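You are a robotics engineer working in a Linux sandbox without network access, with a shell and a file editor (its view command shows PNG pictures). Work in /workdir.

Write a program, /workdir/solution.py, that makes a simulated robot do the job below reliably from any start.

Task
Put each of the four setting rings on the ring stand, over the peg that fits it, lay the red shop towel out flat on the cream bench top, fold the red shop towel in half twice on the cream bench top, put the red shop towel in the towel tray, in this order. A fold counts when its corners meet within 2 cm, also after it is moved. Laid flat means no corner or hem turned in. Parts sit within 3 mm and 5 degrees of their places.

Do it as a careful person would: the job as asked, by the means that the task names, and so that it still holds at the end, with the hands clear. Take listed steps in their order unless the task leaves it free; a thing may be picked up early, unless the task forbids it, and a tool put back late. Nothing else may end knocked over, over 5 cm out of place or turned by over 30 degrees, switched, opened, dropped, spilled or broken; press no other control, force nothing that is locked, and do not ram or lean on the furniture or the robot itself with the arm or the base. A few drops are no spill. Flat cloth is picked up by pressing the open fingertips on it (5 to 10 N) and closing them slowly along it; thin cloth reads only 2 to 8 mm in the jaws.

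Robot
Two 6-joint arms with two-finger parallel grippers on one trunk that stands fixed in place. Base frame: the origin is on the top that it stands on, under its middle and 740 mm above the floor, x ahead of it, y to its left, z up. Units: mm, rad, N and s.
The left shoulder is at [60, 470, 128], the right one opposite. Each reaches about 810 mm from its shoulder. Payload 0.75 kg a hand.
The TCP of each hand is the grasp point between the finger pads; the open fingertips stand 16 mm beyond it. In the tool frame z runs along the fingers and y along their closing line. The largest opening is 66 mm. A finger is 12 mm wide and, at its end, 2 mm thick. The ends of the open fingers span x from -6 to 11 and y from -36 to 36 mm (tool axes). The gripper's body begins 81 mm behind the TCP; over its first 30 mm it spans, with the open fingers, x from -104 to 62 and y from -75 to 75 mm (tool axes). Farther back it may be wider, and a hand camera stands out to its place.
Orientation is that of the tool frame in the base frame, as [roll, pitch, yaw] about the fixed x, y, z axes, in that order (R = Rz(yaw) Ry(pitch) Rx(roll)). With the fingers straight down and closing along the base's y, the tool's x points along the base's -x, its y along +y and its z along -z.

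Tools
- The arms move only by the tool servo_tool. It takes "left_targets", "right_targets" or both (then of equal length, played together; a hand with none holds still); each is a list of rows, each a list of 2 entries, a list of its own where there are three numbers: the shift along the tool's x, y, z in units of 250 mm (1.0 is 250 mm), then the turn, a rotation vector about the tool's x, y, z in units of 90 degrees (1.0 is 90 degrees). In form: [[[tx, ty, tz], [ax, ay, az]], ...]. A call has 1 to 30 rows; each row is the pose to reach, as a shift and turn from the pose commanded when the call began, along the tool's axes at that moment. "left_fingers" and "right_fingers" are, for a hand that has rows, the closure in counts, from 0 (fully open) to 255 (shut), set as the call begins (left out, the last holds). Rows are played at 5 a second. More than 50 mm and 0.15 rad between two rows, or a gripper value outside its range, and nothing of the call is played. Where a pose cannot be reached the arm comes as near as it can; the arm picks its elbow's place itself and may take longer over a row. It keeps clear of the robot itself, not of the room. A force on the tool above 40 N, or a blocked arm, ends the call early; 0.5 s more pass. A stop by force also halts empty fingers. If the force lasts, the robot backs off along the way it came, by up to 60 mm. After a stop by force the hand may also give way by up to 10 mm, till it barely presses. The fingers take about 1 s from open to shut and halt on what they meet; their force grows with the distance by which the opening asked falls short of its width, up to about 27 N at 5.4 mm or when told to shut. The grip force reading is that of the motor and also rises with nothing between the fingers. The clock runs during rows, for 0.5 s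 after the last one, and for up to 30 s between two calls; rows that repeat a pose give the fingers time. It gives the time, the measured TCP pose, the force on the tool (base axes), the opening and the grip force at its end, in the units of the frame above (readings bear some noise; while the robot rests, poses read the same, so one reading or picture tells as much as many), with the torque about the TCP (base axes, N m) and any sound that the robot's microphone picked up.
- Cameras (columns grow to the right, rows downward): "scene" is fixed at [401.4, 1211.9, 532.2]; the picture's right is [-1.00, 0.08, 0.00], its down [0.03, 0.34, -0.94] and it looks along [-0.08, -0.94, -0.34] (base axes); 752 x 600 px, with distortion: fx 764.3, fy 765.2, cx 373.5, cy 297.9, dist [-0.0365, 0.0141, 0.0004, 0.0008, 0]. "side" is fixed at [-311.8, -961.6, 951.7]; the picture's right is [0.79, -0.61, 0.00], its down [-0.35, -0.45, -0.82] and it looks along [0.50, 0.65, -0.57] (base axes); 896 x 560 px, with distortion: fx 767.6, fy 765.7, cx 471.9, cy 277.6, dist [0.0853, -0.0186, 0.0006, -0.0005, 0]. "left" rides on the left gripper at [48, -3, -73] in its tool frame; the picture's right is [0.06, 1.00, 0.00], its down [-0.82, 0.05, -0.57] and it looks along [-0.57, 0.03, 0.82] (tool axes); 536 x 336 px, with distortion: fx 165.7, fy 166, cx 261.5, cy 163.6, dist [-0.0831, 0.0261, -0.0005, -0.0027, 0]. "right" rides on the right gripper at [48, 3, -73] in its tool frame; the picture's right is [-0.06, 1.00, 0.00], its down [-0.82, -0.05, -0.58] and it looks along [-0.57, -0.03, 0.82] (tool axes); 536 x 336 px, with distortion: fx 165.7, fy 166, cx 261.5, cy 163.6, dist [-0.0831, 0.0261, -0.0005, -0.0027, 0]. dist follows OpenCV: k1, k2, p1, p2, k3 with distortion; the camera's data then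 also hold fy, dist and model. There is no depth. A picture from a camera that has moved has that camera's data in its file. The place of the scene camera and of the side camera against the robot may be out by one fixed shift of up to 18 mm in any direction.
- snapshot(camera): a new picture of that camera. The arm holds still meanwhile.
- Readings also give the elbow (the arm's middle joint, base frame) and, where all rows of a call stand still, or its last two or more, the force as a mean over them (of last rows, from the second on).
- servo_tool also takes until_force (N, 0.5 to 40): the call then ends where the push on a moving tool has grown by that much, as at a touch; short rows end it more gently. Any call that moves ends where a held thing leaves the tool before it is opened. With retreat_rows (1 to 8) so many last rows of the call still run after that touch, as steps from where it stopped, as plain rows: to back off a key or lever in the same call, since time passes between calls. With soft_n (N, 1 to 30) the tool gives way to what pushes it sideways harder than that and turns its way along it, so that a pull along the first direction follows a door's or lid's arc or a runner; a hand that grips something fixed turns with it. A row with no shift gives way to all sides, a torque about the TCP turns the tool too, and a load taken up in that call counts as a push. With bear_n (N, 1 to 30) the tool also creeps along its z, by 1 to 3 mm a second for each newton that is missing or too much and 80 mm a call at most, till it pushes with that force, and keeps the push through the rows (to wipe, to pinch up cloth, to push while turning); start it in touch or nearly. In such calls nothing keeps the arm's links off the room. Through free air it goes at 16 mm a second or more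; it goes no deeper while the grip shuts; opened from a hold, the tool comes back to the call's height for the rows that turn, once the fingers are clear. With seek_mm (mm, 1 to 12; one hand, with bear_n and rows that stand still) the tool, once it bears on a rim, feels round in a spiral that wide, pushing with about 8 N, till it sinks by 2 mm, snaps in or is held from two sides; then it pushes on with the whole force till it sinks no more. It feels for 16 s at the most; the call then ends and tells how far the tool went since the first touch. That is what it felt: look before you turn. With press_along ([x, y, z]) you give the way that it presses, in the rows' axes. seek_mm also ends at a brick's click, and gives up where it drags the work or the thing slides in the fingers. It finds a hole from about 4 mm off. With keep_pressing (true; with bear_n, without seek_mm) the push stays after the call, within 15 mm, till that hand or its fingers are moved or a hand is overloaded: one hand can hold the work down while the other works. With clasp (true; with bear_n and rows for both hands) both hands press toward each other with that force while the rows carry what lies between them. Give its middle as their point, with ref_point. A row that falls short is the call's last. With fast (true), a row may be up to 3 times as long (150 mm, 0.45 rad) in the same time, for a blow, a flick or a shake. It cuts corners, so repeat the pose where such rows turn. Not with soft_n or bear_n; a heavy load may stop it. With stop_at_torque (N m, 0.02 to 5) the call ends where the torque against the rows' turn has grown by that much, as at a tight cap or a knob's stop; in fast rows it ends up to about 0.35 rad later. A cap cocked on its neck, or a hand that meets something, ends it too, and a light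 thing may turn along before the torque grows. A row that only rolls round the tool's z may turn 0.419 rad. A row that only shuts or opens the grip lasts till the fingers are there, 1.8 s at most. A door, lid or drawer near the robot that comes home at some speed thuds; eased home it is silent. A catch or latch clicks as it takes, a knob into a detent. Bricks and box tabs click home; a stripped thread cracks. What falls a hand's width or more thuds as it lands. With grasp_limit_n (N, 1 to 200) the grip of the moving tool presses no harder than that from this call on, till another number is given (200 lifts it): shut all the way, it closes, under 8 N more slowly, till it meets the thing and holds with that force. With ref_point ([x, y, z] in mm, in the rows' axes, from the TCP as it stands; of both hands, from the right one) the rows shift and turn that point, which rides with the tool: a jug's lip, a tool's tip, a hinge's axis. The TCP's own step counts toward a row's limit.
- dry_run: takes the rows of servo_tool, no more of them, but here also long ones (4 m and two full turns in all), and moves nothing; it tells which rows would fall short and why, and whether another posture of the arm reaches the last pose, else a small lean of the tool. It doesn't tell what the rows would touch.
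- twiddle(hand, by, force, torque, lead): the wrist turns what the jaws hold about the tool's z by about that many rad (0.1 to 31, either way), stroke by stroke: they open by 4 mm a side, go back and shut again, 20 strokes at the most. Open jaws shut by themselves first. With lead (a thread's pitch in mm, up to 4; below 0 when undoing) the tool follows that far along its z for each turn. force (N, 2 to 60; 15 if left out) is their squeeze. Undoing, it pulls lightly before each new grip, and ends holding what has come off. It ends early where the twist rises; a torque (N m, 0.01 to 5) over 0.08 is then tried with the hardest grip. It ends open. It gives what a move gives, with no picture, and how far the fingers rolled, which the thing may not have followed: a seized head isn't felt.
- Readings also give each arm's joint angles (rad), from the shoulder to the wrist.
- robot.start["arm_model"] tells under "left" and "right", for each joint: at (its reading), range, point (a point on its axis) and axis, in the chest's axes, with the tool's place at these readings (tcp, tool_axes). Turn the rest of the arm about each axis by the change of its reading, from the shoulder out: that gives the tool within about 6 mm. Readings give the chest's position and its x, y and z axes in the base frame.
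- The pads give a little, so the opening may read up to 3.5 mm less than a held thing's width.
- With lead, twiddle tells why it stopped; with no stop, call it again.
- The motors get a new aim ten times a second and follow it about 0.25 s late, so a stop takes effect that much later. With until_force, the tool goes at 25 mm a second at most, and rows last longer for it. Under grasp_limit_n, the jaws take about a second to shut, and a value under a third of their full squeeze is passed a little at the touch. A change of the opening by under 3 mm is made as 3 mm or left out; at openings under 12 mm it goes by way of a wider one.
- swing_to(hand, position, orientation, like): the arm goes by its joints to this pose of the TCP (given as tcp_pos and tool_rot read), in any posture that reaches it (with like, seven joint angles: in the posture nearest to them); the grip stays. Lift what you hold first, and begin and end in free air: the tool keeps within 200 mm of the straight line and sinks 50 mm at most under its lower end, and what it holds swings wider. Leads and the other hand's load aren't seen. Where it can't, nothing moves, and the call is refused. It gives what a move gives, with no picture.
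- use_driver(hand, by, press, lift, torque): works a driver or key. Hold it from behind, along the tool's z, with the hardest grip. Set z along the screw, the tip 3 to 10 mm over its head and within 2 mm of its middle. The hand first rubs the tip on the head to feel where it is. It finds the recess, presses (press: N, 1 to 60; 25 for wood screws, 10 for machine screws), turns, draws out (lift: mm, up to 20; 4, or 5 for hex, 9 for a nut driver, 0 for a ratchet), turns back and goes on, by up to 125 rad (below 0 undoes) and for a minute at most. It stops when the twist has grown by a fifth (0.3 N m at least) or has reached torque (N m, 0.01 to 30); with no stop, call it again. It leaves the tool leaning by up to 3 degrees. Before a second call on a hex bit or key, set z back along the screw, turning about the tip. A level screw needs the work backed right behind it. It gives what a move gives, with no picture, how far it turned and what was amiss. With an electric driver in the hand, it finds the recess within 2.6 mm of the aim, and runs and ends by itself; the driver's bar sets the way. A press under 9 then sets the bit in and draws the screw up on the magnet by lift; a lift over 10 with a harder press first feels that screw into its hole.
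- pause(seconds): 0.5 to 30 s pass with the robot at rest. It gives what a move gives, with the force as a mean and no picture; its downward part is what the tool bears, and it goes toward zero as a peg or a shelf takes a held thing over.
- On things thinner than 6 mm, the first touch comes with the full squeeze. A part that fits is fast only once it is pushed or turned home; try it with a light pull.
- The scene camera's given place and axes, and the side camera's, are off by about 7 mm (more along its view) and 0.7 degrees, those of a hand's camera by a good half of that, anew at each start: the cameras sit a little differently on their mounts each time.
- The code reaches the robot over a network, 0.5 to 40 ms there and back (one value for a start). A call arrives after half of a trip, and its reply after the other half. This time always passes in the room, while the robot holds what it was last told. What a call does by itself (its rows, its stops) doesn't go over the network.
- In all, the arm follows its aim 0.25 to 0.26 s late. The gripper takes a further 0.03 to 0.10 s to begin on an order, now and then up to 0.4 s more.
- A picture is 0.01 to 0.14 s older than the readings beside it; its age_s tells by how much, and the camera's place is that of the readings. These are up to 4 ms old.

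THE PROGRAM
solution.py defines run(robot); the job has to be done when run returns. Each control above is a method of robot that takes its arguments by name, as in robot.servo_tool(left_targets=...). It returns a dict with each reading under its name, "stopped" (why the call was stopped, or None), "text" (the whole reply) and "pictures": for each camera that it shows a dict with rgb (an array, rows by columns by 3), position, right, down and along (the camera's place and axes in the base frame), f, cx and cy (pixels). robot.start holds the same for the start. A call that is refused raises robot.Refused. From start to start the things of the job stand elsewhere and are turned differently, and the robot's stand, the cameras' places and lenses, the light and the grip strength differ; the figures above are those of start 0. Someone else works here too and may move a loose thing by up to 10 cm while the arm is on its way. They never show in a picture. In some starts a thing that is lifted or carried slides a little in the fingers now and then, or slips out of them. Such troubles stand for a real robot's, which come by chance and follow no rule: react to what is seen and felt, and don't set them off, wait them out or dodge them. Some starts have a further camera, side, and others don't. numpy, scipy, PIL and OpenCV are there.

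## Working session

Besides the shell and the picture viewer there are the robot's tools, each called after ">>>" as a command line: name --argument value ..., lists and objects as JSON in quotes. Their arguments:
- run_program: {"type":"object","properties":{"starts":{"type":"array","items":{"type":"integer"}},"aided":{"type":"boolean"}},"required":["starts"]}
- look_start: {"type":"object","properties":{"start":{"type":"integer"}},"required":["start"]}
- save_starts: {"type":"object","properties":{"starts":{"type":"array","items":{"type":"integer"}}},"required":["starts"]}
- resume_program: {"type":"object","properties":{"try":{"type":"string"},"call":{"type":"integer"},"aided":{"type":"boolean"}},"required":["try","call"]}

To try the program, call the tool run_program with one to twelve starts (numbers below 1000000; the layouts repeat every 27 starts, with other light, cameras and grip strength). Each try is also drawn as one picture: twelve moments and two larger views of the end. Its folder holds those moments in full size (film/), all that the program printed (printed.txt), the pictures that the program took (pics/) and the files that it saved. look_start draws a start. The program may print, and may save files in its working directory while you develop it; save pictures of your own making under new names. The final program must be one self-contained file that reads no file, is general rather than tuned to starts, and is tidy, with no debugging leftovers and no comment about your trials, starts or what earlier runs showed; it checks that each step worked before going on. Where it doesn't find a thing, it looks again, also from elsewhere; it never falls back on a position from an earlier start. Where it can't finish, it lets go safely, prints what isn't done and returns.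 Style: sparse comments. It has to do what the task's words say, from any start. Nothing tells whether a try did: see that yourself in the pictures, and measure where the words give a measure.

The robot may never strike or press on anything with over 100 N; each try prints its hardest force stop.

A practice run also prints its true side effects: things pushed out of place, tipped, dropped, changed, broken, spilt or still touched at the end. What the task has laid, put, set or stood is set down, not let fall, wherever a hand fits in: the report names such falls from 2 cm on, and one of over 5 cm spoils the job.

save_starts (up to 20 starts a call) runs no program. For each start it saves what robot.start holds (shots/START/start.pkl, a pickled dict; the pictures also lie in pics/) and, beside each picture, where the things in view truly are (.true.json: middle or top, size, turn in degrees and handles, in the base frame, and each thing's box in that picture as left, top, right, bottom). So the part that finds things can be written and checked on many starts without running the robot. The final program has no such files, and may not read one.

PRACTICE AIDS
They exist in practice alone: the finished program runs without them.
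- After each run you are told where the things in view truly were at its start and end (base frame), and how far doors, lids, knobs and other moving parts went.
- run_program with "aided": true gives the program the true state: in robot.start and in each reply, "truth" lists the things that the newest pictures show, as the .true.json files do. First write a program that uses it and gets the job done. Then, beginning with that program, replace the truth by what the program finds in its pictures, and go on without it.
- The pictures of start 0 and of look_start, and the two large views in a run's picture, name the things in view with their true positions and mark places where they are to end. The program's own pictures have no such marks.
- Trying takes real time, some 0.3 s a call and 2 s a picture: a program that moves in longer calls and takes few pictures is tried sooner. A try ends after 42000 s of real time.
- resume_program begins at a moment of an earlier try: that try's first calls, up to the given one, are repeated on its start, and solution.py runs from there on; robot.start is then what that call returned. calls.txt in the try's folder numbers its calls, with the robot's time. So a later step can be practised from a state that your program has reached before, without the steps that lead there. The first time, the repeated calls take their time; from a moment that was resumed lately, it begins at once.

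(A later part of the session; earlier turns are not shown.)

```bash
cd /workdir && sed -n 560,1130p solution.py
```

```text
    band = (mean(top[..., 0], 1.0) - mean(top[..., 0], 3.5)) * seen
    return np.clip(band / (np.sqrt(mean(band * band, 7)) + 1e-3), -2.5, 2.5), seen


def match_speckle(first, second, search, half=16, stride=18):
    """Raster indices of patches of one top view and of their matches in another."""
    (a, seen_a), (b, seen_b) = first, second
    shared = cv2.blur(seen_a * seen_b, (2 * half + 1,) * 2)
    r = half + search
    found = []
    for i, j in np.argwhere(shared[r:-r:stride, r:-r:stride] > 0.65) * stride + r:
        patch = a[i - half:i + half + 1, j - half:j + half + 1]
        score = cv2.matchTemplate(b[i - r:i + r + 1, j - r:j + r + 1], patch, cv2.TM_CCORR) / patch.size
        _, best, _, (x, y) = cv2.minMaxLoc(score)
        if best < 0.3 or not (0 < x < 2 * search and 0 < y < 2 * search):
            continue
        dy, dx = [0.5 * (p - n) / (p - 2 * best + n - 1e-9)
                  for p, n in (score[[y - 1, y + 1], x], score[y, [x - 1, x + 1]])]
        score[max(0, y - 3):y + 4, max(0, x - 3):x + 4] = 0
        if score.max() < 0.8 * best:
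            found.append([[i, j], [i + y + dy - search, j + x + dx - search]])
    return np.array(found).reshape(-1, 2, 2)


def calibrate(arms, views):
    """Fit joint offsets and camera mounts so that all views agree on the bench's pattern."""
    grid = Grid((0, -680), (740, 680), 2.0)
    spread = np.tile([0.04] * 6 + [6.0] * 3 + [0.005] * 3, 2)

    def adopt(x):
        for arm, p in zip(arms.values(), (x * spread).reshape(2, 12)):
            arm.offset, arm.mount_error = p[:6], pose(p[6:9], rot(p[9:]))
        for view in views:
            view.place()

    def misfit(x):
        adopt(x)
        T = np.array([view.T for view in views])
        A, B = T[pairs[:, 0]], T[pairs[:, 1]]
        d = np.einsum("nij,nj->ni", A[:, :3, :3], rays[:, 0])
        p = A[:, :3, 3] - d * (A[:, 2, 3] / d[:, 2])[:, None]
        c = np.einsum("nji,nj->ni", B[:, :3, :3], p - B[:, :3, 3])
        return (c[:, :2] / c[:, 2:] - rays[:, 1, :2]) * views[0].K[0, 0]

    x = np.zeros(24)
    adopt(x)
    for search, scales in ((28, (12, 5, 2)), (14, (4, 1.5)), (4, (1.0, 0.6))):
        tops = [speckle(view, grid) for view in views]
        pairs, rays = [], []
        for i, j in itertools.combinations(range(len(views)), 2):
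            for ends in at(grid.place(match_speckle(tops[i], tops[j], search)), 0):
                c = np.array([carry(invert(views[k].T), p) for k, p in zip((i, j), ends)])
                pairs.append((i, j))
                rays.append(c / c[:, 2:])
        if len(pairs) < 40:
            return False
        pairs, rays = np.array(pairs), np.array(rays)
        for scale in scales:
            for _ in range(2):
                weight = 1 / np.hypot(scale, norm(misfit(x)))[:, None]
                x = least_squares(lambda p: np.r_[(misfit(p) * weight).ravel(), 2 * p], x, max_nfev=3).x
        error = norm(misfit(x))
    across = np.array([views[i].arm is not views[j].arm for i, j in pairs])
    return np.sum(error < 1.2) > 200 and np.sum(across & (error < 1.2)) > 25


def survey(rig, rise=0.0):
    """Pictures of the whole bench from both hands, one arm at a time."""
    views = []
    rig.travel({h: arm.rest for h, arm in rig.arms.items()}, floor=200)
    for hand, arm in rig.arms.items():
        side = np.sign(arm.shoulder[1])
        mounts, taken = [], []
        for (x, y, z), heading, lean, toward in SURVEY:
            goal = pose([x, side * y, z + rise], attitude(side * heading, lean, side * toward))
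            rig.travel({hand: goal}, rest=0)
            rig.pause()
            taken.append(rig.look(hand))
            mounts.append(invert(arm.reading) @ arm.tool(taken[-1].q))
        rig.travel({hand: arm.rest}, rest=0)
        # the mount as given, freed from the readings' noise
        drift = pose(np.median([T[:3, 3] for T in mounts], 0), rot(np.median([turn_of(T[:3, :3]) for T in mounts], 0)))
        arm.mount_given = drift @ arm.mount_given
        for view in taken:
            view.q = arm.joints(arm.tool(view.q) @ invert(drift))
            view.place()
        views += taken
    return views


# ---------------------------------------------------------------- the things on the bench

RINGS = ("tiny", "small", "middle", "large")
OUTER = np.array([16.0, 19.0, 23.0, 27.0])
BORE = np.array([4.0, 7.0, 10.0, 14.0])
PEG_AT = np.array([-92.0, -40.0, 18.0, 84.0])
RING_HIGH, BASE_HIGH, PEG_HIGH, TRAY_HIGH, HEAP_HIGH = 16.0, 20.0, 42.0, 30.0, 85.0
STAND_HALF = np.array([120.0, 34.0])
TRAY_HALF = np.array([117.5, 117.5])

BRIGHT, STEEL, BROWN, BLUE = np.eye(4)


def traits(tone):
    """How bright, steely, brown and blue each place is; each steps by about 1 at a thing's edge."""
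    light, red, blue = np.moveaxis(tone, -1, 0)
    steel = np.clip(6 * (blue - red), -0.3, 1.2) * np.clip((0.45 - blue) / 0.15, 0, 1)
    return np.stack([1.2 * light, steel, 1.6 * (red - blue), 0.8 * (blue - red)], -1)


def is_red(tone):
    return tone[..., 1] + tone[..., 2] - np.maximum(tone[..., 2] - 0.15, 0) * 2 > 0.36


def top_view(views, grid, z):
    """The tones at height z, each place from the views that show it best."""
    points = grid.points(z)
    total, weights = 0.0, 1e-12
    for view in views:
        tone = view.sample(view.unhidden(), points, np.nan)
        weight = np.isfinite(tone[..., :1]) / np.maximum(view.grain(points), 0.3)[..., None] ** 6
        total, weights = total + np.nan_to_num(tone) * weight, weights + weight
    return (total / weights).astype(np.float32), weights[..., 0] > 1e-6


def fit_outline(views, outline, place, spread, reaches, hide=None, slack=0.2):
    """Snap a modelled outline to the edges in the pictures; gives the place and how well it agrees."""
    place, spread = np.array(place, float), np.array(spread, float)
    tones = [traits(view.unhidden(0.6)) for view in views]
    for view, tone in zip(views, tones):
        if hide is not None:
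            tone[view.cover(hide)] = np.nan
    agree, seen = 0, 1
    for reach in reaches:
        rows, seen = [], 1
        for view, tone in zip(views, tones):
            points, normals, weights = outline(view.eye, place)
            grain = view.grain(points)
            t = np.linspace(-1, 1, 41) * (reach + 1.5 * grain[:, None])
            profile = view.sample(tone, points[:, None] + at(normals, 0)[:, None] * t[..., None], np.nan)
            profile = np.einsum("ntc,nc->nt", profile, weights)
            k = int(np.clip(1.3 * np.median(grain / (t[:, 1] - t[:, 0])), 1, 10))
            fall = np.nan_to_num(profile[:, :-2 * k] - profile[:, 2 * k:])
            ridge = np.maximum(fall - 0.75 * fall.max(1, keepdims=True), 0) + 1e-9
            offset = np.sum(ridge * t[:, k:-k], 1) / ridge.sum(1)
            visible = np.isfinite(profile[:, 20]) & (grain < 4)
            sight, slopes = points - view.eye, []
            for nudge in np.diag(spread):
                d = (outline(view.eye, place + 1e-4 * nudge)[0] - points) / 1e-4
                slopes.append(np.sum(normals * (d - sight * d[:, 2:] / sight[:, 2:])[:, :2], 1))
            rows.append(np.column_stack(slopes + [offset, 0.3 + 0.35 * grain])[visible & (fall.max(1) > 0.18)])
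            seen += visible.sum()
        rows = np.vstack(rows)
        if len(rows) < 8:
            return place, 0, 0.0
        slopes, offset, noise = rows[:, :-2], rows[:, -2], rows[:, -1]
        step = np.zeros(len(place))
        for scale in (reach, reach / 2, reach / 4, reach / 4):
            weight = 1 / noise / np.hypot(1, (offset - slopes @ step) / max(scale, 0.7))
            A = slopes * weight[:, None]
            step = np.linalg.solve(A.T @ A + np.eye(len(place)), A.T @ (offset * weight))
        place = place + step * spread
        agree = np.sum(np.abs(offset - slopes @ step) < 1.6 * noise + slack)
    return place, agree, agree / seen


def box_outline(eye, place, half, high, weights):
    points, normals = [], []
    for normal in np.round(compass(4)):
        reach = np.abs(across(normal)) @ half - 6
        edge = carry(frame(place), at(normal * half + np.outer(np.arange(-reach, reach, 9), across(normal)), 0))
        normal = frame(place)[:2, :2] @ normal
        points.append(at(edge, 0.0 if (eye - edge[0])[:2] @ normal > 0 else high))
        normals.append(np.tile(normal, (len(edge), 1)))
    points = np.vstack(points)
    return points, np.vstack(normals), np.tile(weights, (len(points), 1))


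def tray_outline(eye, place):
    return box_outline(eye, place, TRAY_HALF, TRAY_HIGH, BLUE)


def pegs_of(stand):
    return stand[:2] + np.outer(PEG_AT, way(stand[2]))


def stand_outline(eye, place, seated=()):
    parts = [box_outline(eye, place, STAND_HALF - 0.7, BASE_HIGH, BROWN - BRIGHT / 4)]
    normals = compass(24)
    for i, centre in enumerate(pegs_of(place)):
        radius, high = (OUTER[i], BASE_HIGH + RING_HIGH) if i in seated else (BORE[i], PEG_HIGH - 2)
        weights = BROWN if i in seated else (BROWN - BRIGHT) / 2
        facing = (eye[:2] - centre) @ normals.T > radius
        points = at(centre + radius * normals, np.where(facing, BASE_HIGH, high))
        parts.append((points, -normals, np.tile(weights, (len(points), 1))))
    return [np.vstack(p) for p in zip(*parts)]


def fit_ring(view, i, centre, reaches=(3, 1.5, 1.5)):
    """Refine the middle of a ring's top face; also gives the share of its edges that is there."""
    normals = compass(36)
    edges = at(np.vstack([(OUTER[i] - 0.3) * normals, (BORE[i] - 0.3) * normals]), 0)

    def outline(eye, place):
        return at(place, centre[2]) + edges, np.vstack([normals, -normals]), np.repeat([STEEL, BRIGHT], len(normals), 0)

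    place, agree, share = fit_outline([view], outline, centre[:2], (5, 5), reaches)
    return at(place, centre[2]), share * (agree > 15)


def fit_held_ring(view, i, centre):
    """The top face's middle of a ring between the fingers, whatever lies behind it, and how distinct it is."""
    light = view.tones(0.8)[..., 0]
    slope = np.dstack([cv2.Sobel(light, cv2.CV_32F, 1, 0), cv2.Sobel(light, cv2.CV_32F, 0, 1)]) / 8
    shifts = np.stack(np.meshgrid(*[np.arange(-15, 15.1, 0.3)] * 2), -1).reshape(-1, 1, 2)
    score = 0.0
    for radius, signed in ((OUTER[i] - 0.3, False), (BORE[i] - 0.2, True)):
        pixels = view.project(centre + at(radius * compass(40), 0))
        normals = unit(across(np.roll(pixels, -1, 0) - np.roll(pixels, 1, 0)))
        normals *= np.sign(np.sum(normals * (pixels - pixels.mean(0))))
        rise = np.sum(cv2.remap(slope, (pixels + shifts).astype(np.float32), None, cv2.INTER_LINEAR) * normals, -1)
        score = score + np.sqrt(np.maximum(rise, 0) if signed else np.abs(rise)).mean(1)
    sight = unit(view.rays(view.project(centre) + shifts[score.argmax(), 0]))
    return view.eye + sight * norm(centre - view.eye), score.max() / np.median(score)


def ring_likeness(tone, cell):
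    """For each size, how much each place of a top view looks like that ring."""
    steel = np.clip(traits(tone) @ STEEL, 0, 1) * (tone[..., 0] > -1.2)
    light = np.clip(tone[..., 0], -1.3, 0.1)
    span = np.arange(-int(34 / cell), int(34 / cell) + 1) * cell
    r = np.hypot(*np.meshgrid(span, span))

    def mean(image, inner, outer):
        kernel = np.clip(np.minimum(r - inner, outer - r) / cell + 0.5, 0, 1)
        return cv2.filter2D(image.astype(np.float32), -1, kernel / kernel.sum())

    scores = []
    for outer, bore in zip(OUTER, BORE):
        face = mean(steel, outer - 4, outer - 0.5) - mean(steel, outer + 1, outer + 4.5)
        hole = mean(light, bore + 0.5, bore + 3.5) - mean(light, bore - 3.5, bore - 0.5)
        scores.append(np.sqrt(np.maximum(face, 0) * np.clip(hole / 0.5, 0, 1)) * mean(steel, bore + 2, outer - 2))
    return np.array(scores)


def spot_rings(views, grid, allowed, z=RING_HIGH):
    """Places that look like rings, each with its likeness to the four sizes."""
    tone, seen = top_view(views, grid, z)
    scores = ring_likeness(tone, grid.cell) * (allowed & seen)
    found = []
    for _ in range(6):
        i, j = np.unravel_index(scores.max(0).argmax(), grid.shape)
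        if scores[:, i, j].max() < 0.2:
            break
        near = norm(grid.xy - grid.xy[i, j])
        found.append((at(grid.xy[i, j], z), scores[:, near < 5].max(1)))
        scores[:, near < 28] = 0
    return found


def rectangle_of(grid, mask):
    """Middle, direction of the long side and the two lengths of a blob."""
    (x, y), (a, b), turn = cv2.minAreaRect(grid.xy[mask])
    return np.array([x, y, np.radians(turn) + (0 if a > b else np.pi / 2)]), max(a, b), min(a, b)


def box_gap(points, place, half, high):
    local = np.abs(carry(invert(frame(place)), points)[..., :2]) - half
    return solid_gap(np.concatenate([local, points[..., 2:] - high], -1))


def post_gap(points, centre, radius, high):
    return solid_gap(np.stack([norm(points[..., :2] - centre[:2]) - radius, points[..., 2] - high], -1))


def solid_gap(d):
    return norm(np.maximum(d, 0)) + np.minimum(d.max(-1), 0)


def hand_points(width):
    """Points on the outside of a hand, in its tool frame."""
    points = [(x, side * (width / 2 + y), TIP - s)
              for s in (0, 5, 11, 18, 27, 40, 60, 80) for side in (1, -1)
              for x in (-6 - 0.15 * s, 0, 6 + 0.3 * s) for y in (0, min(2 + 0.42 * s, 34))]
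    points += itertools.product((-35, 35), (-75, -38, 0, 38, 75), (-81, -111))
    points += [(x, y, z) for x, z in ((-70, -85), (-104, -85), (-125, -115), (-100, -140)) for y in (-25, 25)]
    points += [(x, y, z) for x, z in ((52, -70), (62, -81), (64, -110)) for y in (-15, 15)]
    points += itertools.product((-40, 40), (-40, 40), (-150, -200))
    return np.array(points, float)


class World:
    """Where things were last seen."""

    def __init__(self, arms):
        self.bases = [arm.shoulder[:2] for arm in arms.values()]
        self.low = self.high = self.tray = self.stand = self.heap = None
        self.rings, self.seated = {}, set()

    def on_bench(self, xy, margin=0.0):
        xy = np.asarray(xy)[..., :2]
        return np.all((xy > self.low + margin) & (xy < self.high - margin), -1)

    def robot_gap(self, points):
        gaps = [post_gap(points, np.zeros(2), 58, 170), post_gap(points, np.zeros(2), 28, 2000)]
        for base in self.bases:
            gaps += [post_gap(points, base, 135, 25), post_gap(points, base, 95, 200)]
        return np.min(gaps, 0)

    def gap(self, points, skip=()):
        """Distance of points from all that stands on or behind the bench."""
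        gaps = [self.robot_gap(points), self.high[0] + 15 - points[..., 0]]
        if "tray" not in skip:
            gaps.append(box_gap(points, self.tray, TRAY_HALF, TRAY_HIGH))
        if "stand" not in skip:
            gaps.append(box_gap(points, self.stand, STAND_HALF, BASE_HIGH))
        for i, peg in enumerate(pegs_of(self.stand)):
            if ("peg", i) not in skip:
                gaps.append(post_gap(points, peg, BORE[i], PEG_HIGH))
            if i in self.seated and ("peg", i) not in skip:
                gaps.append(post_gap(points, peg, OUTER[i], BASE_HIGH + RING_HIGH))
        gaps += [post_gap(points, p, OUTER[i], p[2]) for i, p in self.rings.items() if ("ring", i) not in skip]
        if self.heap is not None and "towel" not in skip:
            gaps += [post_gap(points, p, 14, p[2]) for p in self.heap]
        return np.min(gaps, 0)

    def read(self, views):
        """Find everything in pictures of the whole bench; gives the names of what is missing."""
        grid = Grid((-60, -760), (800, 760), 2.0)
        tone, seen = top_view(views, grid, 0.0)
        bare = seen & (norm(tone[..., 1:]) < 0.06) & (tone[..., 0] > -0.7)
        bare = largest(grow(grow(bare, 4), -9))
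        rows, columns = np.flatnonzero(bare.sum(1) > 200), np.flatnonzero(bare.sum(0) > 80)
        if len(rows) < 200 or len(columns) < 400:
            return ["bench"]
        self.low = grid.place([0, columns[0] - 5])
        self.high = grid.place([rows[-1] + 5, columns[-1] + 5])
        grid = Grid(self.low, self.high, 1.5)
        free = self.robot_gap(grid.points(5.0)) > 0
        tone, _ = top_view(views, grid, BASE_HIGH)
        missing = [name for name, found in (("tray", self.find_tray(views, grid, tone)),
                                            ("stand", self.find_stand(views, grid, tone))) if not found]
        if "stand" not in missing:
            free &= box_gap(grid.points(5.0), self.stand, STAND_HALF, BASE_HIGH) > 0
        self.find_heap(grid, tone)
        self.name_rings(spot_rings(views, grid, free))
        return missing + [RINGS[i] + " ring" for i in range(4) if i not in self.rings and i not in self.seated]

    def around(self, centre, half, cell):
        return Grid(np.maximum(centre[:2] - half, self.low), np.minimum(centre[:2] + half, self.high), cell)

    def read_rings(self, view, centre):
        """Note the rings near a place; gives the sizes seen."""
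        grid, sizes = self.around(centre, 170, 1.0), set()
        free = (self.robot_gap(grid.points(5.0)) > 0) & (view.grain(grid.points()) < 3)
        for top, _ in spot_rings([view], grid, free):
            fits = [fit_ring(view, i, top) for i in range(4)]
            i = int(np.argmax([share for _, share in fits]))
            if fits[i][1] > 0.6 and i not in sizes | self.seated:
                self.rings[i] = fits[i][0]
                sizes.add(i)
        return sizes

    def find_tray(self, views, grid, tone):
        blue = largest(grow(grow(traits(tone) @ BLUE > 0.5, -1), 4))
        if blue.sum() * grid.cell ** 2 < 15000:
            return False
        rough = rectangle_of(grid, blue)[0]
        place, agree, _ = fit_outline(views, tray_outline, rough, (5, 5, 0.1), (25, 12, 5, 3))
        if agree > 35:
            self.tray = place
        return agree > 35

    def find_stand(self, views, grid, tone):
        brown = largest(grow(grow((tone[..., 1] > 0.17) & (tone[..., 2] < -0.08), 2), -4))
        if brown.sum() * grid.cell ** 2 < 3000:
            return False
        rough = rectangle_of(grid, brown)[0]
        fits = [self.fit_stand(views, rough + [*(shift * way(rough[2])), turn], (14, 7, 3, 2))
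                for turn in (0, np.pi) for shift in (0, -25, 25)]
        place, agree, share = max(fits, key=lambda fit: fit[1])
        if share > 0.4:
            self.stand = place
        return share > 0.4

    def fit_stand(self, views, place, reaches, hide=None):
        near = sorted(views, key=lambda view: norm(view.eye - at(place, 0)))[:6]
        return fit_outline(near, lambda eye, p: stand_outline(eye, p, self.seated), place, (5, 5, 0.1), reaches, hide, 0.9)

    def find_heap(self, grid, tone):
        """The towel as a set of posts, higher toward its middle."""
        red = largest(grow(is_red(tone), -2))
        self.heap = None
        if red.sum() * grid.cell ** 2 > 4000:
            depth = cv2.distanceTransform(red.astype(np.uint8), cv2.DIST_L2, 5) * grid.cell
            every = np.s_[::int(20 / grid.cell), ::int(20 / grid.cell)]
            self.heap = at(grid.xy[every], np.minimum(40 + 2 * depth[every], HEAP_HIGH))[red[every]]

    def name_rings(self, found):
        loose = [i for i in range(4) if i not in self.seated]
        found = found + [(None, np.zeros(4))] * len(loose)
        best = max(itertools.permutations(range(len(found)), len(loose)),
                   key=lambda order: sum(found[k][1][i] for i, k in zip(loose, order)))
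        self.rings = {i: found[k][0] for i, k in zip(loose, best) if found[k][1][i] > 0.2}


# ---------------------------------------------------------------- rings

LEANS = np.radians(np.arange(0, 56, 5))


def look_pose(arm, point, distance, heading=None):
    """The most upright pose that shows a point from that far."""
    outward = arm.outward(point)
    for lean in np.arange(0, 1.2, 0.05):
        R = attitude(outward if heading is None else heading, lean, outward)
        T = pose(point - R[:, 2] * distance, R)
        if arm.reaches(T):
            break
    return T


def look_around(rig, world):
    """Find everything anew."""
    missing = world.read(survey(rig))
    if missing:
        missing = world.read(survey(rig, rise=-40))
    return missing


def ring_grip(top, heading, lean):
    """The pose in which a hand holds a ring whose top face is at `top`."""
    R = attitude(heading, lean)
    beyond = (8.5 - 6 * np.sin(lean)) / np.cos(lean)
    return pose(top - 5 * UP + R[:, 2] * (beyond - TIP), R)


def ring_points(top, i):
    rim = at(OUTER[i] * compass(12), 0) + top
    return np.vstack([rim, rim - RING_HIGH * UP])


def peg_viewpoint(T, i):
    """From the pose of a seated ring to one that shows its peg behind the held ring."""
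    return shifted(T, at(unit(-T[:2, 0]) * (OUTER[i] + 12 - 70 * norm(T[:2, 2])), 62.0))


class Rings:
    def __init__(self, rig, world):
        self.rig, self.world = rig, world
        self.held = self.home = None

    def seat_of(self, i):
        return at(pegs_of(self.world.stand)[i], BASE_HIGH + RING_HIGH)

    def find(self, i):
        """Look where the ring was, then from farther off."""
        rig, world = self.rig, self.world
        if i in world.rings:
            was = world.rings[i]
            arm = min(rig.arms.values(), key=lambda a: a.span(was))
            rig.make_room(arm.name)
            for back, distance in ((15, 110), (100, 170), (-50, 190)):
                aim = was - at(back * way(arm.outward(was)), 0)
                rig.travel({arm.name: look_pose(arm, aim, distance)}, floor=CLEAR, widths={arm.name: OPEN})
                if i in world.read_rings(rig.look(arm.name), was):
                    return
        raise Lost("can't find the %s ring" % RINGS[i])

    def best_grip(self, arm, top, i, lean, on_peg=False, shift=None):
        """The roomiest way to hold a ring at that place with that lean, and its cost."""
        skip = [("ring", i)] + (["stand", ("peg", i)] if on_peg else [])
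        hand = hand_points(min(OPEN, 2 * OUTER[i] + (10 if on_peg else 18)))
        best = (np.inf, None)
        for turn in np.radians(np.arange(-120, 121, 10)):
            T = ring_grip(top, arm.outward(top) + turn, lean)
            also = shifted(T, shift) if shift is not None else peg_viewpoint(T, i) if on_peg else T
            if arm.reaches(T, 600) and arm.reaches(also, 598):
                room = self.world.gap(carry(T, hand), skip).min()
                cost = 40 / max(room, 0.1) + 1.5 * abs(turn) + 12 * lean + 0.2 * max(arm.stretch(T) - 578, 0)
                if room > 1.5 and cost < best[0]:
                    best = (cost, T)
        return best

    def free_spot(self, arm, i, lean, other=None):
        """Where one hand can set a ring down, best near its peg, for the other to take it."""
        spots = at(Grid((200, -420), (600, 420), 25.0).xy.reshape(-1, 2), RING_HIGH)
        room = self.world.gap(spots, [("ring", i)])
        cost = 0.1 * norm(spots - (self.seat_of(i) if other else arm.true[:3, 3])) + np.maximum(90 - room, 0)
        cost += np.maximum(arm.span(spots) - 545 - 170 * np.sin(lean), 0)
        cost += np.maximum((other or arm).span(spots) - 545, 0)
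        for spot in spots[np.argsort(cost + 1e3 * (room < OUTER[i] + 25))[:60]]:
            T = self.best_grip(arm, spot, i, lean)[1]
            if T is not None:
                return T
        raise Trouble("no room to set a ring down")

    def plan(self, i):
        """The hand, its lean and, if it can't serve the peg itself, the hand that will."""
        arms, top = list(self.rig.arms.values()), self.world.rings[i]
        picks = np.array([[self.best_grip(a, top, i, lean)[0] for lean in LEANS] for a in arms])
        puts = np.array([[self.best_grip(a, self.seat_of(i), i, lean, True)[0] for lean in LEANS] for a in arms])
        if np.isinf(picks.min()) or np.isinf(puts.min()):
            raise Trouble("the %s ring or its peg is out of reach" % RINGS[i])
        direct = (picks + puts).min() < picks.min() + puts.min() + 12 * LEANS[puts.min(0).argmin()] + 7
        a, k = np.unravel_index((picks + puts if direct else picks).argmin(), picks.shape)
        return arms[a], LEANS[k], None if direct else arms[puts.min(1).argmin()]

    def pick(self, arm, i, lean):
        rig, world, hand = self.rig, self.world, arm.name
        T = self.best_grip(arm, world.rings[i], i, lean)[1]
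        rig.make_room(hand)
        rig.travel({hand: shifted(T, 45 * UP - 20 * T[:3, 2])}, floor=CLEAR, widths={hand: OPEN})
        top, share = fit_ring(rig.look(hand), i, world.rings[i], (7, 3, 1.5))
        if share < 0.55:
            raise Trouble("the %s ring has moved" % RINGS[i])
        T, world.rings[i] = shifted(T, top - world.rings[i]), top
        rig.move({hand: shifted(T, 30 * UP)}, step=12, widths={hand: 2 * OUTER[i] + 18}, rest=0)
        rig.creep(hand, [shifted(T, z * UP) for z in (17, 6, 0)])
        rig.grip({hand: 0})
        if not -4.5 < arm.width - 2 * OUTER[i] < 2.5:
            rig.grip({hand: 2 * OUTER[i] + 18}, rows=3)
            raise Trouble("missed the %s ring" % RINGS[i])
        self.held = arm, i, lean, carry(invert(arm.true), top) * [1, 0, 1]

    def check_hold(self, view):
        """Where the held ring is, provided that it has stayed put in the fingers."""
        arm, i, _, inside = self.held
        expected = carry(view.tool, inside)
        top, distinct = fit_held_ring(view, i, expected)
        if distinct < 1.6 or norm(top - expected) > 2.2 or arm.width < 2 * OUTER[i] - 5:
            raise Trouble("the %s ring has slipped" % RINGS[i])
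        return top

    def bring(self, goal):
        """Carry the ring level, over bare bench where that can be, and as low as the way allows."""
        arm, i, _, inside = self.held
        here, skip = arm.true, [("ring", i)]
        a, b = here[:2, 3], goal[:2, 3]
        vias = (a + b) / 2 + 40 * Grid((-4, -4), (5, 5), 1.0).xy.reshape(-1, 2)
        t = np.linspace(0, 1, 12)[:, None, None]
        room = self.world.gap(at(np.vstack([a + t * (vias - a), b + t * (vias - b)]), 5.0), skip)
        cost = (norm(vias - a) + norm(vias - b)) * (1 + 5 * np.mean(room < OUTER[i] + 15, 0))
        cost += 0.1 * norm(vias - (a + b) / 2)
        reachable = (arm.span(vias) > 270) & (arm.span(vias) < max(arm.span(a), arm.span(b), 550))
        via = pose(at(vias[np.argmin(cost + 1e4 * ~reachable)], 0), blend(here, goal, 0.5)[:3, :3])
        points = np.vstack([carry(invert(here), ring_points(carry(here, inside), i)), hand_points(2 * OUTER[i])])
        for z in (40.0, 60.0, 85.0, 105.0, 140.0):
            route = [self.rig.raised(arm, T, z) for T in (here, via, goal)]
            swept = [carry(blend(A, B, s), points) for A, B in zip(route, route[1:]) for s in t.ravel()]
            if self.world.gap(np.vstack(swept), skip).min() > 10:
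                break
        self.rig.move({arm.name: route + [goal]}, step=25)

    def let_go(self, clearance):
        arm, i, _, _ = self.held
        self.rig.grip({arm.name: 2 * OUTER[i] + clearance}, rows=3)
        self.held = None
        self.rig.move({arm.name: self.rig.raised(arm, arm.true, arm.true[2, 3] + 30)}, step=8, rest=0)

    def set_down(self, other=None):
        arm, i, lean, inside = self.held
        T = self.free_spot(arm, i, lean, other)
        self.bring(shifted(T, 25 * UP))
        self.rig.move({arm.name: shifted(T, 4 * UP)}, step=8)
        self.rig.press(arm.name, 4)
        self.world.rings[i] = at(carry(arm.true, inside), RING_HIGH)
        self.let_go(18)

    def sight_peg(self):
        """Bring the ring over its peg and measure both; gives the pose that seats it."""
```

```bash
cd /workdir && sed -n 1130,1620p solution.py
```

```text
        """Bring the ring over its peg and measure both; gives the pose that seats it."""
        rig, world = self.rig, self.world
        arm, i, lean, _ = self.held
        T = self.best_grip(arm, self.seat_of(i), i, lean, True)[1]
        if T is None:
            raise Trouble("can't get the %s ring over its peg" % RINGS[i])
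        self.bring(peg_viewpoint(T, i))
        view = rig.look(arm.name)
        top = self.check_hold(view)
        place, agree, share = world.fit_stand([view], world.stand, (9, 4, 2, 1.5), ring_points(top, i))
        if share < 0.5 or agree < 15:
            raise Lost("the ring stand has moved")
        world.stand = place
        return pose(self.seat_of(i) - T[:3, :3] @ carry(invert(view.tool), top), T[:3, :3])

    def thread(self):
        rig, (arm, i, _, _) = self.rig, self.held
        T, rim = self.sight_peg(), PEG_HIGH - BASE_HIGH
        for _ in range(3):
            rig.move({arm.name: shifted(T, (rim + 32) * UP)}, step=12, rest=0)
            rig.creep(arm.name, [shifted(T, (rim + z) * UP) for z in (19, 10, 4, -2)])
            if norm(arm.true[:2, 3] - T[:2, 3]) < 1.8:
                break
        for attempt in range(6):
            rig.press(arm.name, 7.5, 19, wiggle=2.5 if attempt else 1.5, twist=0.15 if attempt else 0.0)
            short = arm.true[2, 3] - T[2, 3]
            if short < 4.5 or attempt > 1 and short > rim - 2.5:
                break
        if short >= 4.5:
            rig.move({arm.name: rig.raised(arm, arm.true, T[2, 3] + rim + 20)}, step=6)
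            rig.get_in_step(arm.name)
            raise Trouble("the %s ring doesn't go on its peg" % RINGS[i])
        self.let_go(10)
        self.world.rings.pop(i)
        self.world.seated.add(i)

    def free_hand(self):
        """After trouble: set down what is still held, or note where it fell."""
        if self.held and self.held[0].width > 2 * OUTER[self.held[1]] - 5:
            try:
                self.set_down()
            except Trouble:
                self.rig.pause()
        if self.held:
            arm, i, _, _ = self.held
            self.rig.pause(1.0)
            if arm.width > 2 * OUTER[i] - 5:
                self.rig.press(arm.name, 4)
            self.world.rings[i] = at(arm.true[:3, 3], RING_HIGH)
            self.let_go(18)

    def check_stand(self):
        """Measure the stand's place and see which pegs carry their rings."""
        rig, world = self.rig, self.world
        arm = min(rig.arms.values(), key=lambda a: a.span(world.stand))
        rig.make_room(arm.name)
        for distance in (130, 190):
            aim = at(world.stand[:2] - 25 * way(arm.outward(world.stand)), BASE_HIGH)
            rig.travel({arm.name: look_pose(arm, aim, distance)}, floor=CLEAR, widths={arm.name: OPEN})
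            view = rig.look(arm.name)
            place, _, share = max((world.fit_stand([view], world.stand + [0, 0, turn], (14, 7, 3, 2))
                                   for turn in (0, 0.15, -0.15, 0.3, -0.3)), key=lambda fit: fit[1])
            brown = traits(view.unhidden()) @ BROWN
            faces = [view.sample(brown, at(peg + (OUTER[i] - 3) * compass(24), BASE_HIGH + RING_HIGH), np.nan)
                     for i, peg in enumerate(pegs_of(place))]
            if share > 0.5:
                world.stand = place
                world.seated |= {i for i, face in enumerate(faces) if np.mean(face < 0.5) > 0.85}
                world.seated -= {i for i, face in enumerate(faces) if np.mean(face > 0.5) > 0.25}
                world.rings = {i: top for i, top in world.rings.items() if i not in world.seated}
                return
        raise Lost("the ring stand has moved")

    def seat_all(self):
        world, order, stale, searches = self.world, [0, 1, 2, 3], False, 0
        for _ in range(24):
            loose = [i for i in order if i not in world.seated]
            try:
                if stale:
                    stale, searches = False, searches + 1
                    if searches > 5:
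                        break
                    if look_around(self.rig, world):
                        self.check_stand()
                elif not loose:
                    self.check_stand()
                    if len(world.seated) == 4:
                        return
                else:
                    self.find(loose[0])
                    arm, lean, other = self.plan(loose[0])
                    self.pick(arm, loose[0], lean)
                    self.thread() if other is None else self.set_down(other)
            except Trouble as trouble:
                self.free_hand()
                stale = isinstance(trouble, Lost)
                order = [i for i in order if i not in loose[:1]] + loose[:1]
        raise Trouble("not on its peg: " + ", ".join(RINGS[i] + " ring" for i in order if i not in world.seated))

    # ---- making room on the bench

    def drag(self, i, shift):
        """Slide the stand by one of its rings."""
        rig, top, shift = self.rig, self.seat_of(i) + 4 * UP, at(shift, 0)
        cost, T, arm = min(((*self.best_grip(arm, top, i, lean, True, shift), arm)
                            for arm in rig.arms.values() for lean in LEANS), key=lambda grip: grip[0])
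        if T is None:
            raise Trouble("can't get hold of the ring stand")
        rig.make_room(arm.name)
        rig.travel({arm.name: rig.raised(arm, T, T[2, 3] + 45)}, floor=CLEAR, widths={arm.name: 2 * OUTER[i] + 14}, rest=0)
        rig.creep(arm.name, [shifted(T, z * UP) for z in (28, 16, 6, 0)])
        first = arm.true[:2, 3]
        try:
            rig.grip({arm.name: 0})
            if abs(arm.width - 2 * OUTER[i]) < 5:
                rig.move({arm.name: shifted(T, shift)}, step=12, rest=2)
        finally:
            self.world.stand = self.world.stand + at(arm.true[:2, 3] - first, 0)
            rig.grip({arm.name: 2 * OUTER[i] + 14}, rows=3)
            rig.move({arm.name: rig.raised(arm, arm.true, arm.true[2, 3] + 35)}, step=8, rest=0)

    def way_out(self, area, half):
        """The shortest clear slide that takes the stand off an area."""
        world, shifts = self.world, Grid((-200, -100), (420, 520), 20.0).xy.reshape(-1, 2)
        rim = at(box_outline(np.zeros(3), world.stand, STAND_HALF, 0.0, BLUE)[0][::3], 5.0)
        swept = rim + at(shifts, 0)[:, None, None] * np.linspace(0, 1, 9)[:, None, None]
        room = world.gap(swept, ["stand"] + [("peg", i) for i in range(4)])
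        cost = norm(shifts) + 10 * np.maximum(-box_gap(swept[:, -1], area, half, 500).min(1), 0)
        cost += 0.04 * norm(shifts) * np.maximum(20 - room, 0).sum(2).mean(1)
        cost += 2 * np.maximum(np.minimum(room[:, 0].min(), 45) - room[:, -1].min(1), 0)
        span = np.min([arm.span(pegs_of(world.stand)[2] + shifts) for arm in self.rig.arms.values()], 0)
        cost += 1e4 * ~world.on_bench(swept[:, -1], 10).all(1) + 3 * np.maximum(span - max(590, span[norm(shifts).argmin()]), 0)
        return shifts[cost.argmin()]

    def slide_stand(self, next_slide):
        """Slide the stand and look at it again until `next_slide` is content."""
        for _ in range(6):
            try:
                self.check_stand()
                i, shift = next_slide()
                if norm(shift) < 12:
                    return True
                self.drag(i, shift)
            except Lost:
                look_around(self.rig, self.world)
            except Trouble as trouble:
                self.rig.pause()
        return False

    def move_aside(self, area, half):
        def next_slide():
            return 2, self.way_out(area, half) * self.way_out(area, half - 20).any()

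        self.home = self.world.stand
        if next_slide()[1].any():
            self.slide_stand(next_slide)

    def put_back(self):
        def next_slide():
            off = pegs_of(self.home) - pegs_of(self.world.stand)
            return (2, off[2]) if norm(off[2]) > 12 else (0, off[0] * (norm(off[0]) > 20))

        if self.home is not None:
            self.world.heap = None
            self.slide_stand(next_slide)
            if norm(pegs_of(self.home) - pegs_of(self.world.stand)).max() > 40:
                raise Trouble("the ring stand isn't back in its place")


# ---------------------------------------------------------------- the towel's outline

SIDE = 308.0
FLAT, WHOLE, HALF = (301, 323), (294, 323), (142, 169)
SHARP = 7.0


class Shape:
    """The towel as seen from above, with the four-cornered figure that fits it best."""

    def __init__(self, views, world, z=2.0):
        grid = Grid(world.low, world.high, 1.5)
        points, total, weights = grid.points(z), 0.0, 1e-12
        for view in views:
            tone = view.sample(view.unhidden(0.5), points, np.nan)
            weight = np.isfinite(tone[..., 0]) * (view.eye[2] / norm(points - view.eye)) ** 10 / view.eye[2] ** 2
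            total, weights = total + np.nan_to_num(tone) * weight[..., None], weights + weight
        mask = largest(grow(grow(is_red(total / weights[..., None]), 2), -2))
        if mask.sum() * grid.cell ** 2 < 4000:
            raise Lost("can't see the towel")
        rim = max(cv2.findContours(mask.astype(np.uint8), cv2.RETR_EXTERNAL, cv2.CHAIN_APPROX_NONE)[0], key=len)
        self.rim = grid.place(rim[:, 0, ::-1])
        self.views, self.grid, self.mask = views, grid, grid.polygon(self.rim)
        self.hidden = self.rim[grid.value(grow(weights < 1e-11, 3), self.rim) > 0.5]
        self.inside = grid.xy[self.mask]
        self.centre, self.area = self.inside.mean(0), len(self.inside) * (grid.cell / SIDE) ** 2
        turn = rectangle_of(grid, self.mask)[0][2]
        self.corners = np.array([self.extreme(way(turn + (k + 0.5) * np.pi / 2)) for k in range(4)])
        self.sides = [Side(self.rim, self.corners[k - 1], self.corners[k]) for k in range(4)]

    def extreme(self, direction):
        reach = self.rim @ direction
        return self.rim[reach > reach.max() - 1.2].mean(0) + 2 * direction

    def side(self, direction):
        return max(self.sides, key=lambda side: side.out @ direction)

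    def straights(self):
        """Fairly straight stretches of the outline that are no longer than a hem."""
        bends = np.vstack([cv2.approxPolyDP(self.rim.astype(np.float32), 5, True)[:, 0], self.corners])
        sides = [Side(self.rim, a, b) for a, b in itertools.permutations(bends, 2) if 205 < norm(a - b) < SIDE + 20]
        return [side for side in sides if side.bow < 22 and np.ptp(side.s[np.abs(side.t) < 22]) < SIDE + 30]

    def depth(self, xy):
        inner = cv2.distanceTransform(self.mask.astype(np.uint8), cv2.DIST_L2, 5) * self.grid.cell
        return self.grid.value(inner, xy)

    def beside(self, tip, turn, ear, width):
        """A spot just inside the outline, `ear` from a tip going one way round, and the way out there."""
        rim = np.roll(self.rim, -norm(self.rim - tip).argmin(), 0)[::turn]
        first, last = [np.argmax(norm(rim - tip) > ear + d * width / 2) for d in (-1, 1)]
        ends, out = rim[[first, last]], across(unit(rim[last] - rim[first]))
        spots = [(self.depth(ends - inset * d).min(), ends.mean(0) - inset * d, d)
                 for d in (out, -out) for inset in (6, 10, 14)]
        return max(spots, key=lambda spot: spot[0])

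    def box(self):
        """Where the lines of the four sides meet."""
        lines = [side.line() for side in self.sides]
        return np.array([np.linalg.lstsq([a[:2], b[:2]], [a[2], b[2]], rcond=None)[0]
                         for a, b in zip(lines, lines[1:] + lines[:1])])

    def measure(self):
        """The lengths of the sides, the most that a corner lacks and the most that a side strays."""
        box = self.box()
        lacks = max(norm(self.rim - corner).min() for corner in box)
        strays = max(Side(self.rim, box[k - 1], box[k]).bow for k in range(4))
        return norm(box - np.roll(box, 1, 0)), lacks, strays

    def blunt(self, depth=28.0):
        """About how much is missing from the tip of each corner."""
        depths = [(corner - self.inside) @ unit(corner - self.centre) for corner in self.corners]
        return np.array([np.sqrt(np.sum(d < d.min() + depth)) * self.grid.cell - depth for d in depths])

    def ear(self, k):
        """Where a corner would lie if it were flat, the way out to there and how far that is."""
        corner = self.box()[k]
        lack = norm(self.rim - corner)
        foot = self.rim[lack < lack.min() + 1.5].mean(0)
        return corner, unit(corner - foot + 10 * unit(corner - self.centre)), lack.min()

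    def skew(self):
        """How far two opposite sides are shifted against each other."""
        first, second = norm(self.corners[:2] - self.corners[2:])
        return (first - second) / np.sqrt(2)

    def rise(self, side):
        """How much higher than the rest of a side its last corner stands, by the most slanting view."""
        corner, heights = side.start + side.length * side.along, np.arange(-10, 40, 0.5)
        view = max(self.views, key=lambda view: (corner - view.eye[:2]) @ side.out / view.eye[2])
        rim = self.rim[side.t > -12]
        high = 0.5 * is_red(view.sample(view.tones(0.5), at(rim, 0)[:, None] + np.outer(heights, UP))).sum(1)
        away = norm(rim - corner)
        return high[away < 15].max() - np.percentile(high[(away > 25) & (away < 90)], 30)

    def is_folded(self, folds):
        """Whether this is the neat outline of the towel folded so many times."""
        lengths, lacks, strays = self.measure()
        low, high = np.transpose([HALF] * 2 * folds + [WHOLE if folds else FLAT] * (4 - 2 * folds))
        return np.all((np.sort(lengths) > low) & (np.sort(lengths) < high)) and max(lacks, strays) < (11, 12.5, 11)[folds]


class Side:
    """A stretch of the outline between two corners, counterclockwise."""

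    def __init__(self, rim, start, end):
        self.start, self.length, self.along = start, norm(end - start), unit(end - start)
        self.out = -across(self.along)
        self.s, self.t = (rim - start) @ self.along, (rim - start) @ self.out
        self.bow = max(abs(self.offset(s)) for s in np.linspace(0.04, 0.96, 24) * self.length)

    def offset(self, s):
        near = np.abs(self.s - s) < 2
        return self.t[near].max() if near.any() else -SIDE

    def line(self):
        """Outward normal and offset of the line along the middle of this stretch."""
        s = np.linspace(0.15, 0.85, 20) * self.length
        slope, offset = np.polyfit(s, [self.offset(k) for k in s], 1)
        normal = unit(self.out - slope * self.along)
        return np.r_[normal, normal @ (self.start + offset * self.out)]

    def point(self, s, inset):
        t = np.median([self.offset(s + d) for d in (-14, -7, 0, 7, 14)])
        return self.start + s * self.along + (t - inset) * self.out

    def middle(self, inset):
        """Halfway between the neighbouring sides."""
        s = self.s[(self.t < -10) & (self.t > -45)]
        ends = [part for part in (s[s < self.length / 4], s[s > self.length * 3 / 4]) if len(part)]
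        return self.point(np.mean([np.median(e) for e in ends]) if len(ends) == 2 else self.length / 2, inset)


# middle and half size of the parts of a hand, in its tool frame
HAND_BOXES = np.array([[0, 0, -7, 9, 40, 23], [0, 0, -55, 20, 60, 26], [0, 0, -96, 35, 75, 15],
                       [-62, 0, -115, 63, 25, 35], [32, 0, -90, 32, 20, 25], [0, 0, -185, 42, 42, 75]], float)
HAND_CLOUD = np.vstack([box[:3] + box[3:] * list(itertools.product((-1, 0, 1), repeat=3)) for box in HAND_BOXES])


def hand_gap(A, B):
    """Room between two hands."""
    clouds = np.vstack([carry(invert(A) @ B, HAND_CLOUD), carry(invert(B) @ A, HAND_CLOUD)])
    return solid_gap(np.abs(clouds[:, None] - HAND_BOXES[:, :3]) - HAND_BOXES[:, 3:]).min()


def tip_pose(point, R):
    return pose(np.asarray(point, float) - TIP * R[:, 2], R)


def tip_of(T):
    return carry(T, [0, 0, TIP])


def reaching(arm, point, R):
    """The fingertips at a point, leaning out from the shoulder as far as reach demands."""
    axis = at(across(way(arm.outward(point))), 0)
    for lean in np.arange(0, 1.5, 0.02):
        T = tip_pose(point, rot(-lean * axis) @ R)
        if arm.stretch(T) < 580:
            break
    return T


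# distances and heights that swing a hanging fold out and bring it down with its lower end dragging
DRAPE = [(-190, 160), (-260, 160), (-160, 115), (-90, 80), (-45, 55), (-12, 30), (0, 14)]


def swing(length):
    """Distances and heights, one a row, that swing so long a cloth out behind and bring it down aslant."""
    top = length + 45
    out = [(s, top) for s in (-55, -120, -220, -320)[int(length < 300):]]
    return out + [(-215, top - 0.28 * length), (-190, top - 0.28 * length - min(125, 0.5 * length))]


# ---------------------------------------------------------------- the towel

AHEAD, LEFT = np.eye(2)
SIGN = {"left": 1.0, "right": -1.0}
OTHER = {"left": "right", "right": "left"}
FACING = {h: -SIGN[h] * np.pi / 2 for h in HANDS}
EAR = 48.0
FAR = 520.0
PATIENCE = 9000.0


class Towel:
    """Spreads the towel by its corners, then folds it by lifting each fold line and laying it down."""

    def __init__(self, rig, world):
        self.rig, self.world, self.arms = rig, world, rig.arms
        self.held, self.folds, self.stowed = set(), None, False

    @property
    def place(self):
        """The middle of the working area, beside the tray."""
        return np.array([280.0, max(35.0, self.world.tray[1] + 321.5)])

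    @property
    def tray_hand(self):
        return min(HANDS, key=lambda h: self.arms[h].span(self.world.tray))

    # ---- looking

    def look(self, centre, hands=HANDS, back=215.0, height=225.0, z=2.0, within=np.inf):
        """The outline from beside and above; again from elsewhere if the fingers hide some of it."""
        views, x = [], centre[0]
        for _ in range(3):
            goals = {}
            for h in hands:
                point = np.array([np.clip(x, 150, 480), np.clip(centre[1] + SIGN[h] * back, -600, 600)])
                heading = FACING[h] if SIGN[h] * point[1] < 330 else self.arms[h].outward(centre)
                goals[h] = reaching(self.arms[h], at(point, height), attitude(heading, -0.45))
            self.rig.travel(goals, floor=CLEAR, widths={h: OPEN for h in hands})
            views += [self.rig.look(h) for h in hands]
            shape = Shape(views, self.world, z)
            hidden = shape.hidden[shape.hidden[:, 0] < within, 0]
            if len(hidden) < 3:
                break
            x += 0.6 * (hidden[np.abs(hidden - x).argmax()] - x)
        return shape

    def look_closely(self, shape):
        """The outline again, with each corner seen from right above."""
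        views = list(shape.views)
        for x in (-1, 1):
            spots = {h: shape.extreme(unit([x, SIGN[h]])) + [8 * x, 22 * SIGN[h]] for h in HANDS}
            self.rig.move({h: reaching(self.arms[h], at(p, 115), attitude(FACING[h], -0.1)) for h, p in spots.items()}, 42)
            views += [self.rig.look(h) for h in HANDS]
        return Shape(views, self.world)

    def search(self):
        self.park(HANDS)
        try:
            return Shape(survey(self.rig), self.world, 10.0)
        except Lost:
            return Shape(survey(self.rig, rise=-40), self.world, 10.0)

    def find(self, centre, **view):
        """Look where the towel should be, or else everywhere."""
        try:
            shape = self.look(centre, **view)
            return shape if len(shape.hidden) < 40 else self.search()
        except Lost:
            return self.search()

    def park(self, hands):
        self.rig.travel({h: self.arms[h].rest for h in hands}, floor=CLEAR, rest=0)

    # ---- taking hold and letting go

    def room(self, T, width):
        return self.world.gap(carry(T, hand_points(width)), ["towel"]).min()

    def can_pinch(self, hand, T, width, other=None):
        return (self.arms[hand].reaches(T, 588) and self.room(T, width) > 7
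                and (other is None or hand_gap(T, other) > 15))

    def single_pinch(self, hand, point, heading, width, turns=(0.0,)):
        """The most upright pose at that point with both fingertips level, and its cost."""
        arm, other = self.arms[hand], self.arms[OTHER[hand]].true if self.held else None
        options = [(2 * abs(lean) + abs(turn) + 0.15 * abs(wrap(heading + turn + flip - arm.outward(point))),
                    heading + turn + flip, lean)
                   for turn in turns for flip in (0, np.pi) for lean in (0, 0.12, -0.12, 0.25, -0.25, 0.4, 0.55, 0.7)]
        for cost, turned, lean in sorted(options):
            T = tip_pose(at(point, 0), attitude(turned, lean))
            if self.can_pinch(hand, T, width, other):
                return cost, T
        return np.inf, None

    def pair_pinch(self, a, b, width, first=None):
        """Poses for both hands at two points, closing across the line between them; `first` stands upright at a."""
        options = []
        for points in [{h: a, OTHER[h]: b} for h in HANDS if first in (None, h)]:
            line = unit(points["right"] - points["left"])
            if line[1] > 0.45:
                continue
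            choices = {}
            for h in HANDS:
                poses = [((5 if h == first else 1) * (abs(lean) + 3 * lean ** 2) + 0.2 * flip / np.pi,
                          tip_pose(at(points[h], 0), attitude(bearing(SIGN[h] * line) + flip, lean)))
                         for flip in (0, np.pi) for lean in (0, 0.1, -0.1, 0.2, -0.2, 0.3, -0.3, 0.4, -0.4, 0.5, 0.6)]
                choices[h] = [(cost + 0.01 * max(self.arms[h].stretch(T) - 570, 0), T)
                              for cost, T in poses if self.can_pinch(h, T, width)]
            options += [(c + d, A, B) for c, A in choices["left"] for d, B in choices["right"]]
        for _, A, B in sorted(options, key=lambda option: option[0]):
            if hand_gap(A, B) > 18:
                return {"left": A, "right": B}
        return None

    def aside(self, hand, T):
        """The same attitude, higher and on that arm's own side."""
        return self.rig.raised(self.arms[hand], shifted(T, at(SIGN[hand] * 90 * LEFT, 0)), 110)

    def bear(self, widths, force, rows, slides=None, turn=0 * UP):
        """Push down while the fingers go to these widths and their tips slide and turn that far."""
        down, paths = unit(np.sum([-self.arms[h].true[2, :3] for h in widths], 0)), {}
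        for h in widths:
            T, slide = self.arms[h].tool(self.arms[h].command), at(slides[h], 0) if slides else 0
            paths[h] = [self.arms[h].joints(tip_pose(tip_of(T) + t * slide, rot(t * turn) @ T[:3, :3]))
                        for t in np.arange(1, rows + 1) / rows]
        self.rig.send(paths, widths, bear_n=force, press_along=down.tolist())

    def hover(self, poses, width, high, force=5.0):
        rig, opening = self.rig, dict(zip(poses, np.broadcast_to(width, len(poses))))
        above = {h: rig.raised(self.arms[h], T, T[2, 3] + high + 40) for h, T in poses.items()}
        if len(poses) == 2:
            rig.travel({h: self.aside(h, T) for h, T in poses.items()}, floor=110, widths=opening, rest=0)
            rig.move({h: [rig.raised(self.arms[h], T, 75), T] for h, T in above.items()}, rest=0)
        else:
            rig.travel(above, floor=CLEAR, widths=opening, rest=0)
        # a soft arm creeps outward as it presses
        rig.move({h: shifted(T, at((1 - 0.3 * force) * way(self.arms[h].outward(T[:3, 3])), high + 1))
                  for h, T in poses.items()}, step=6, rest=2)

    def gather(self, poses, width, force, high=3.0, least=1.5, most=OPEN):
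        """Press the open fingertips on the cloth and shut them along it."""
        rig, opening = self.rig, dict(zip(poses, np.broadcast_to(width, len(poses))))
        self.hover(poses, width, high, force)
        self.held |= set(poses)
        self.bear(opening, force, 8)
        self.bear({h: 0 for h in poses}, force, 2)
        if not all(least <= self.arms[h].width <= most for h in poses):
```

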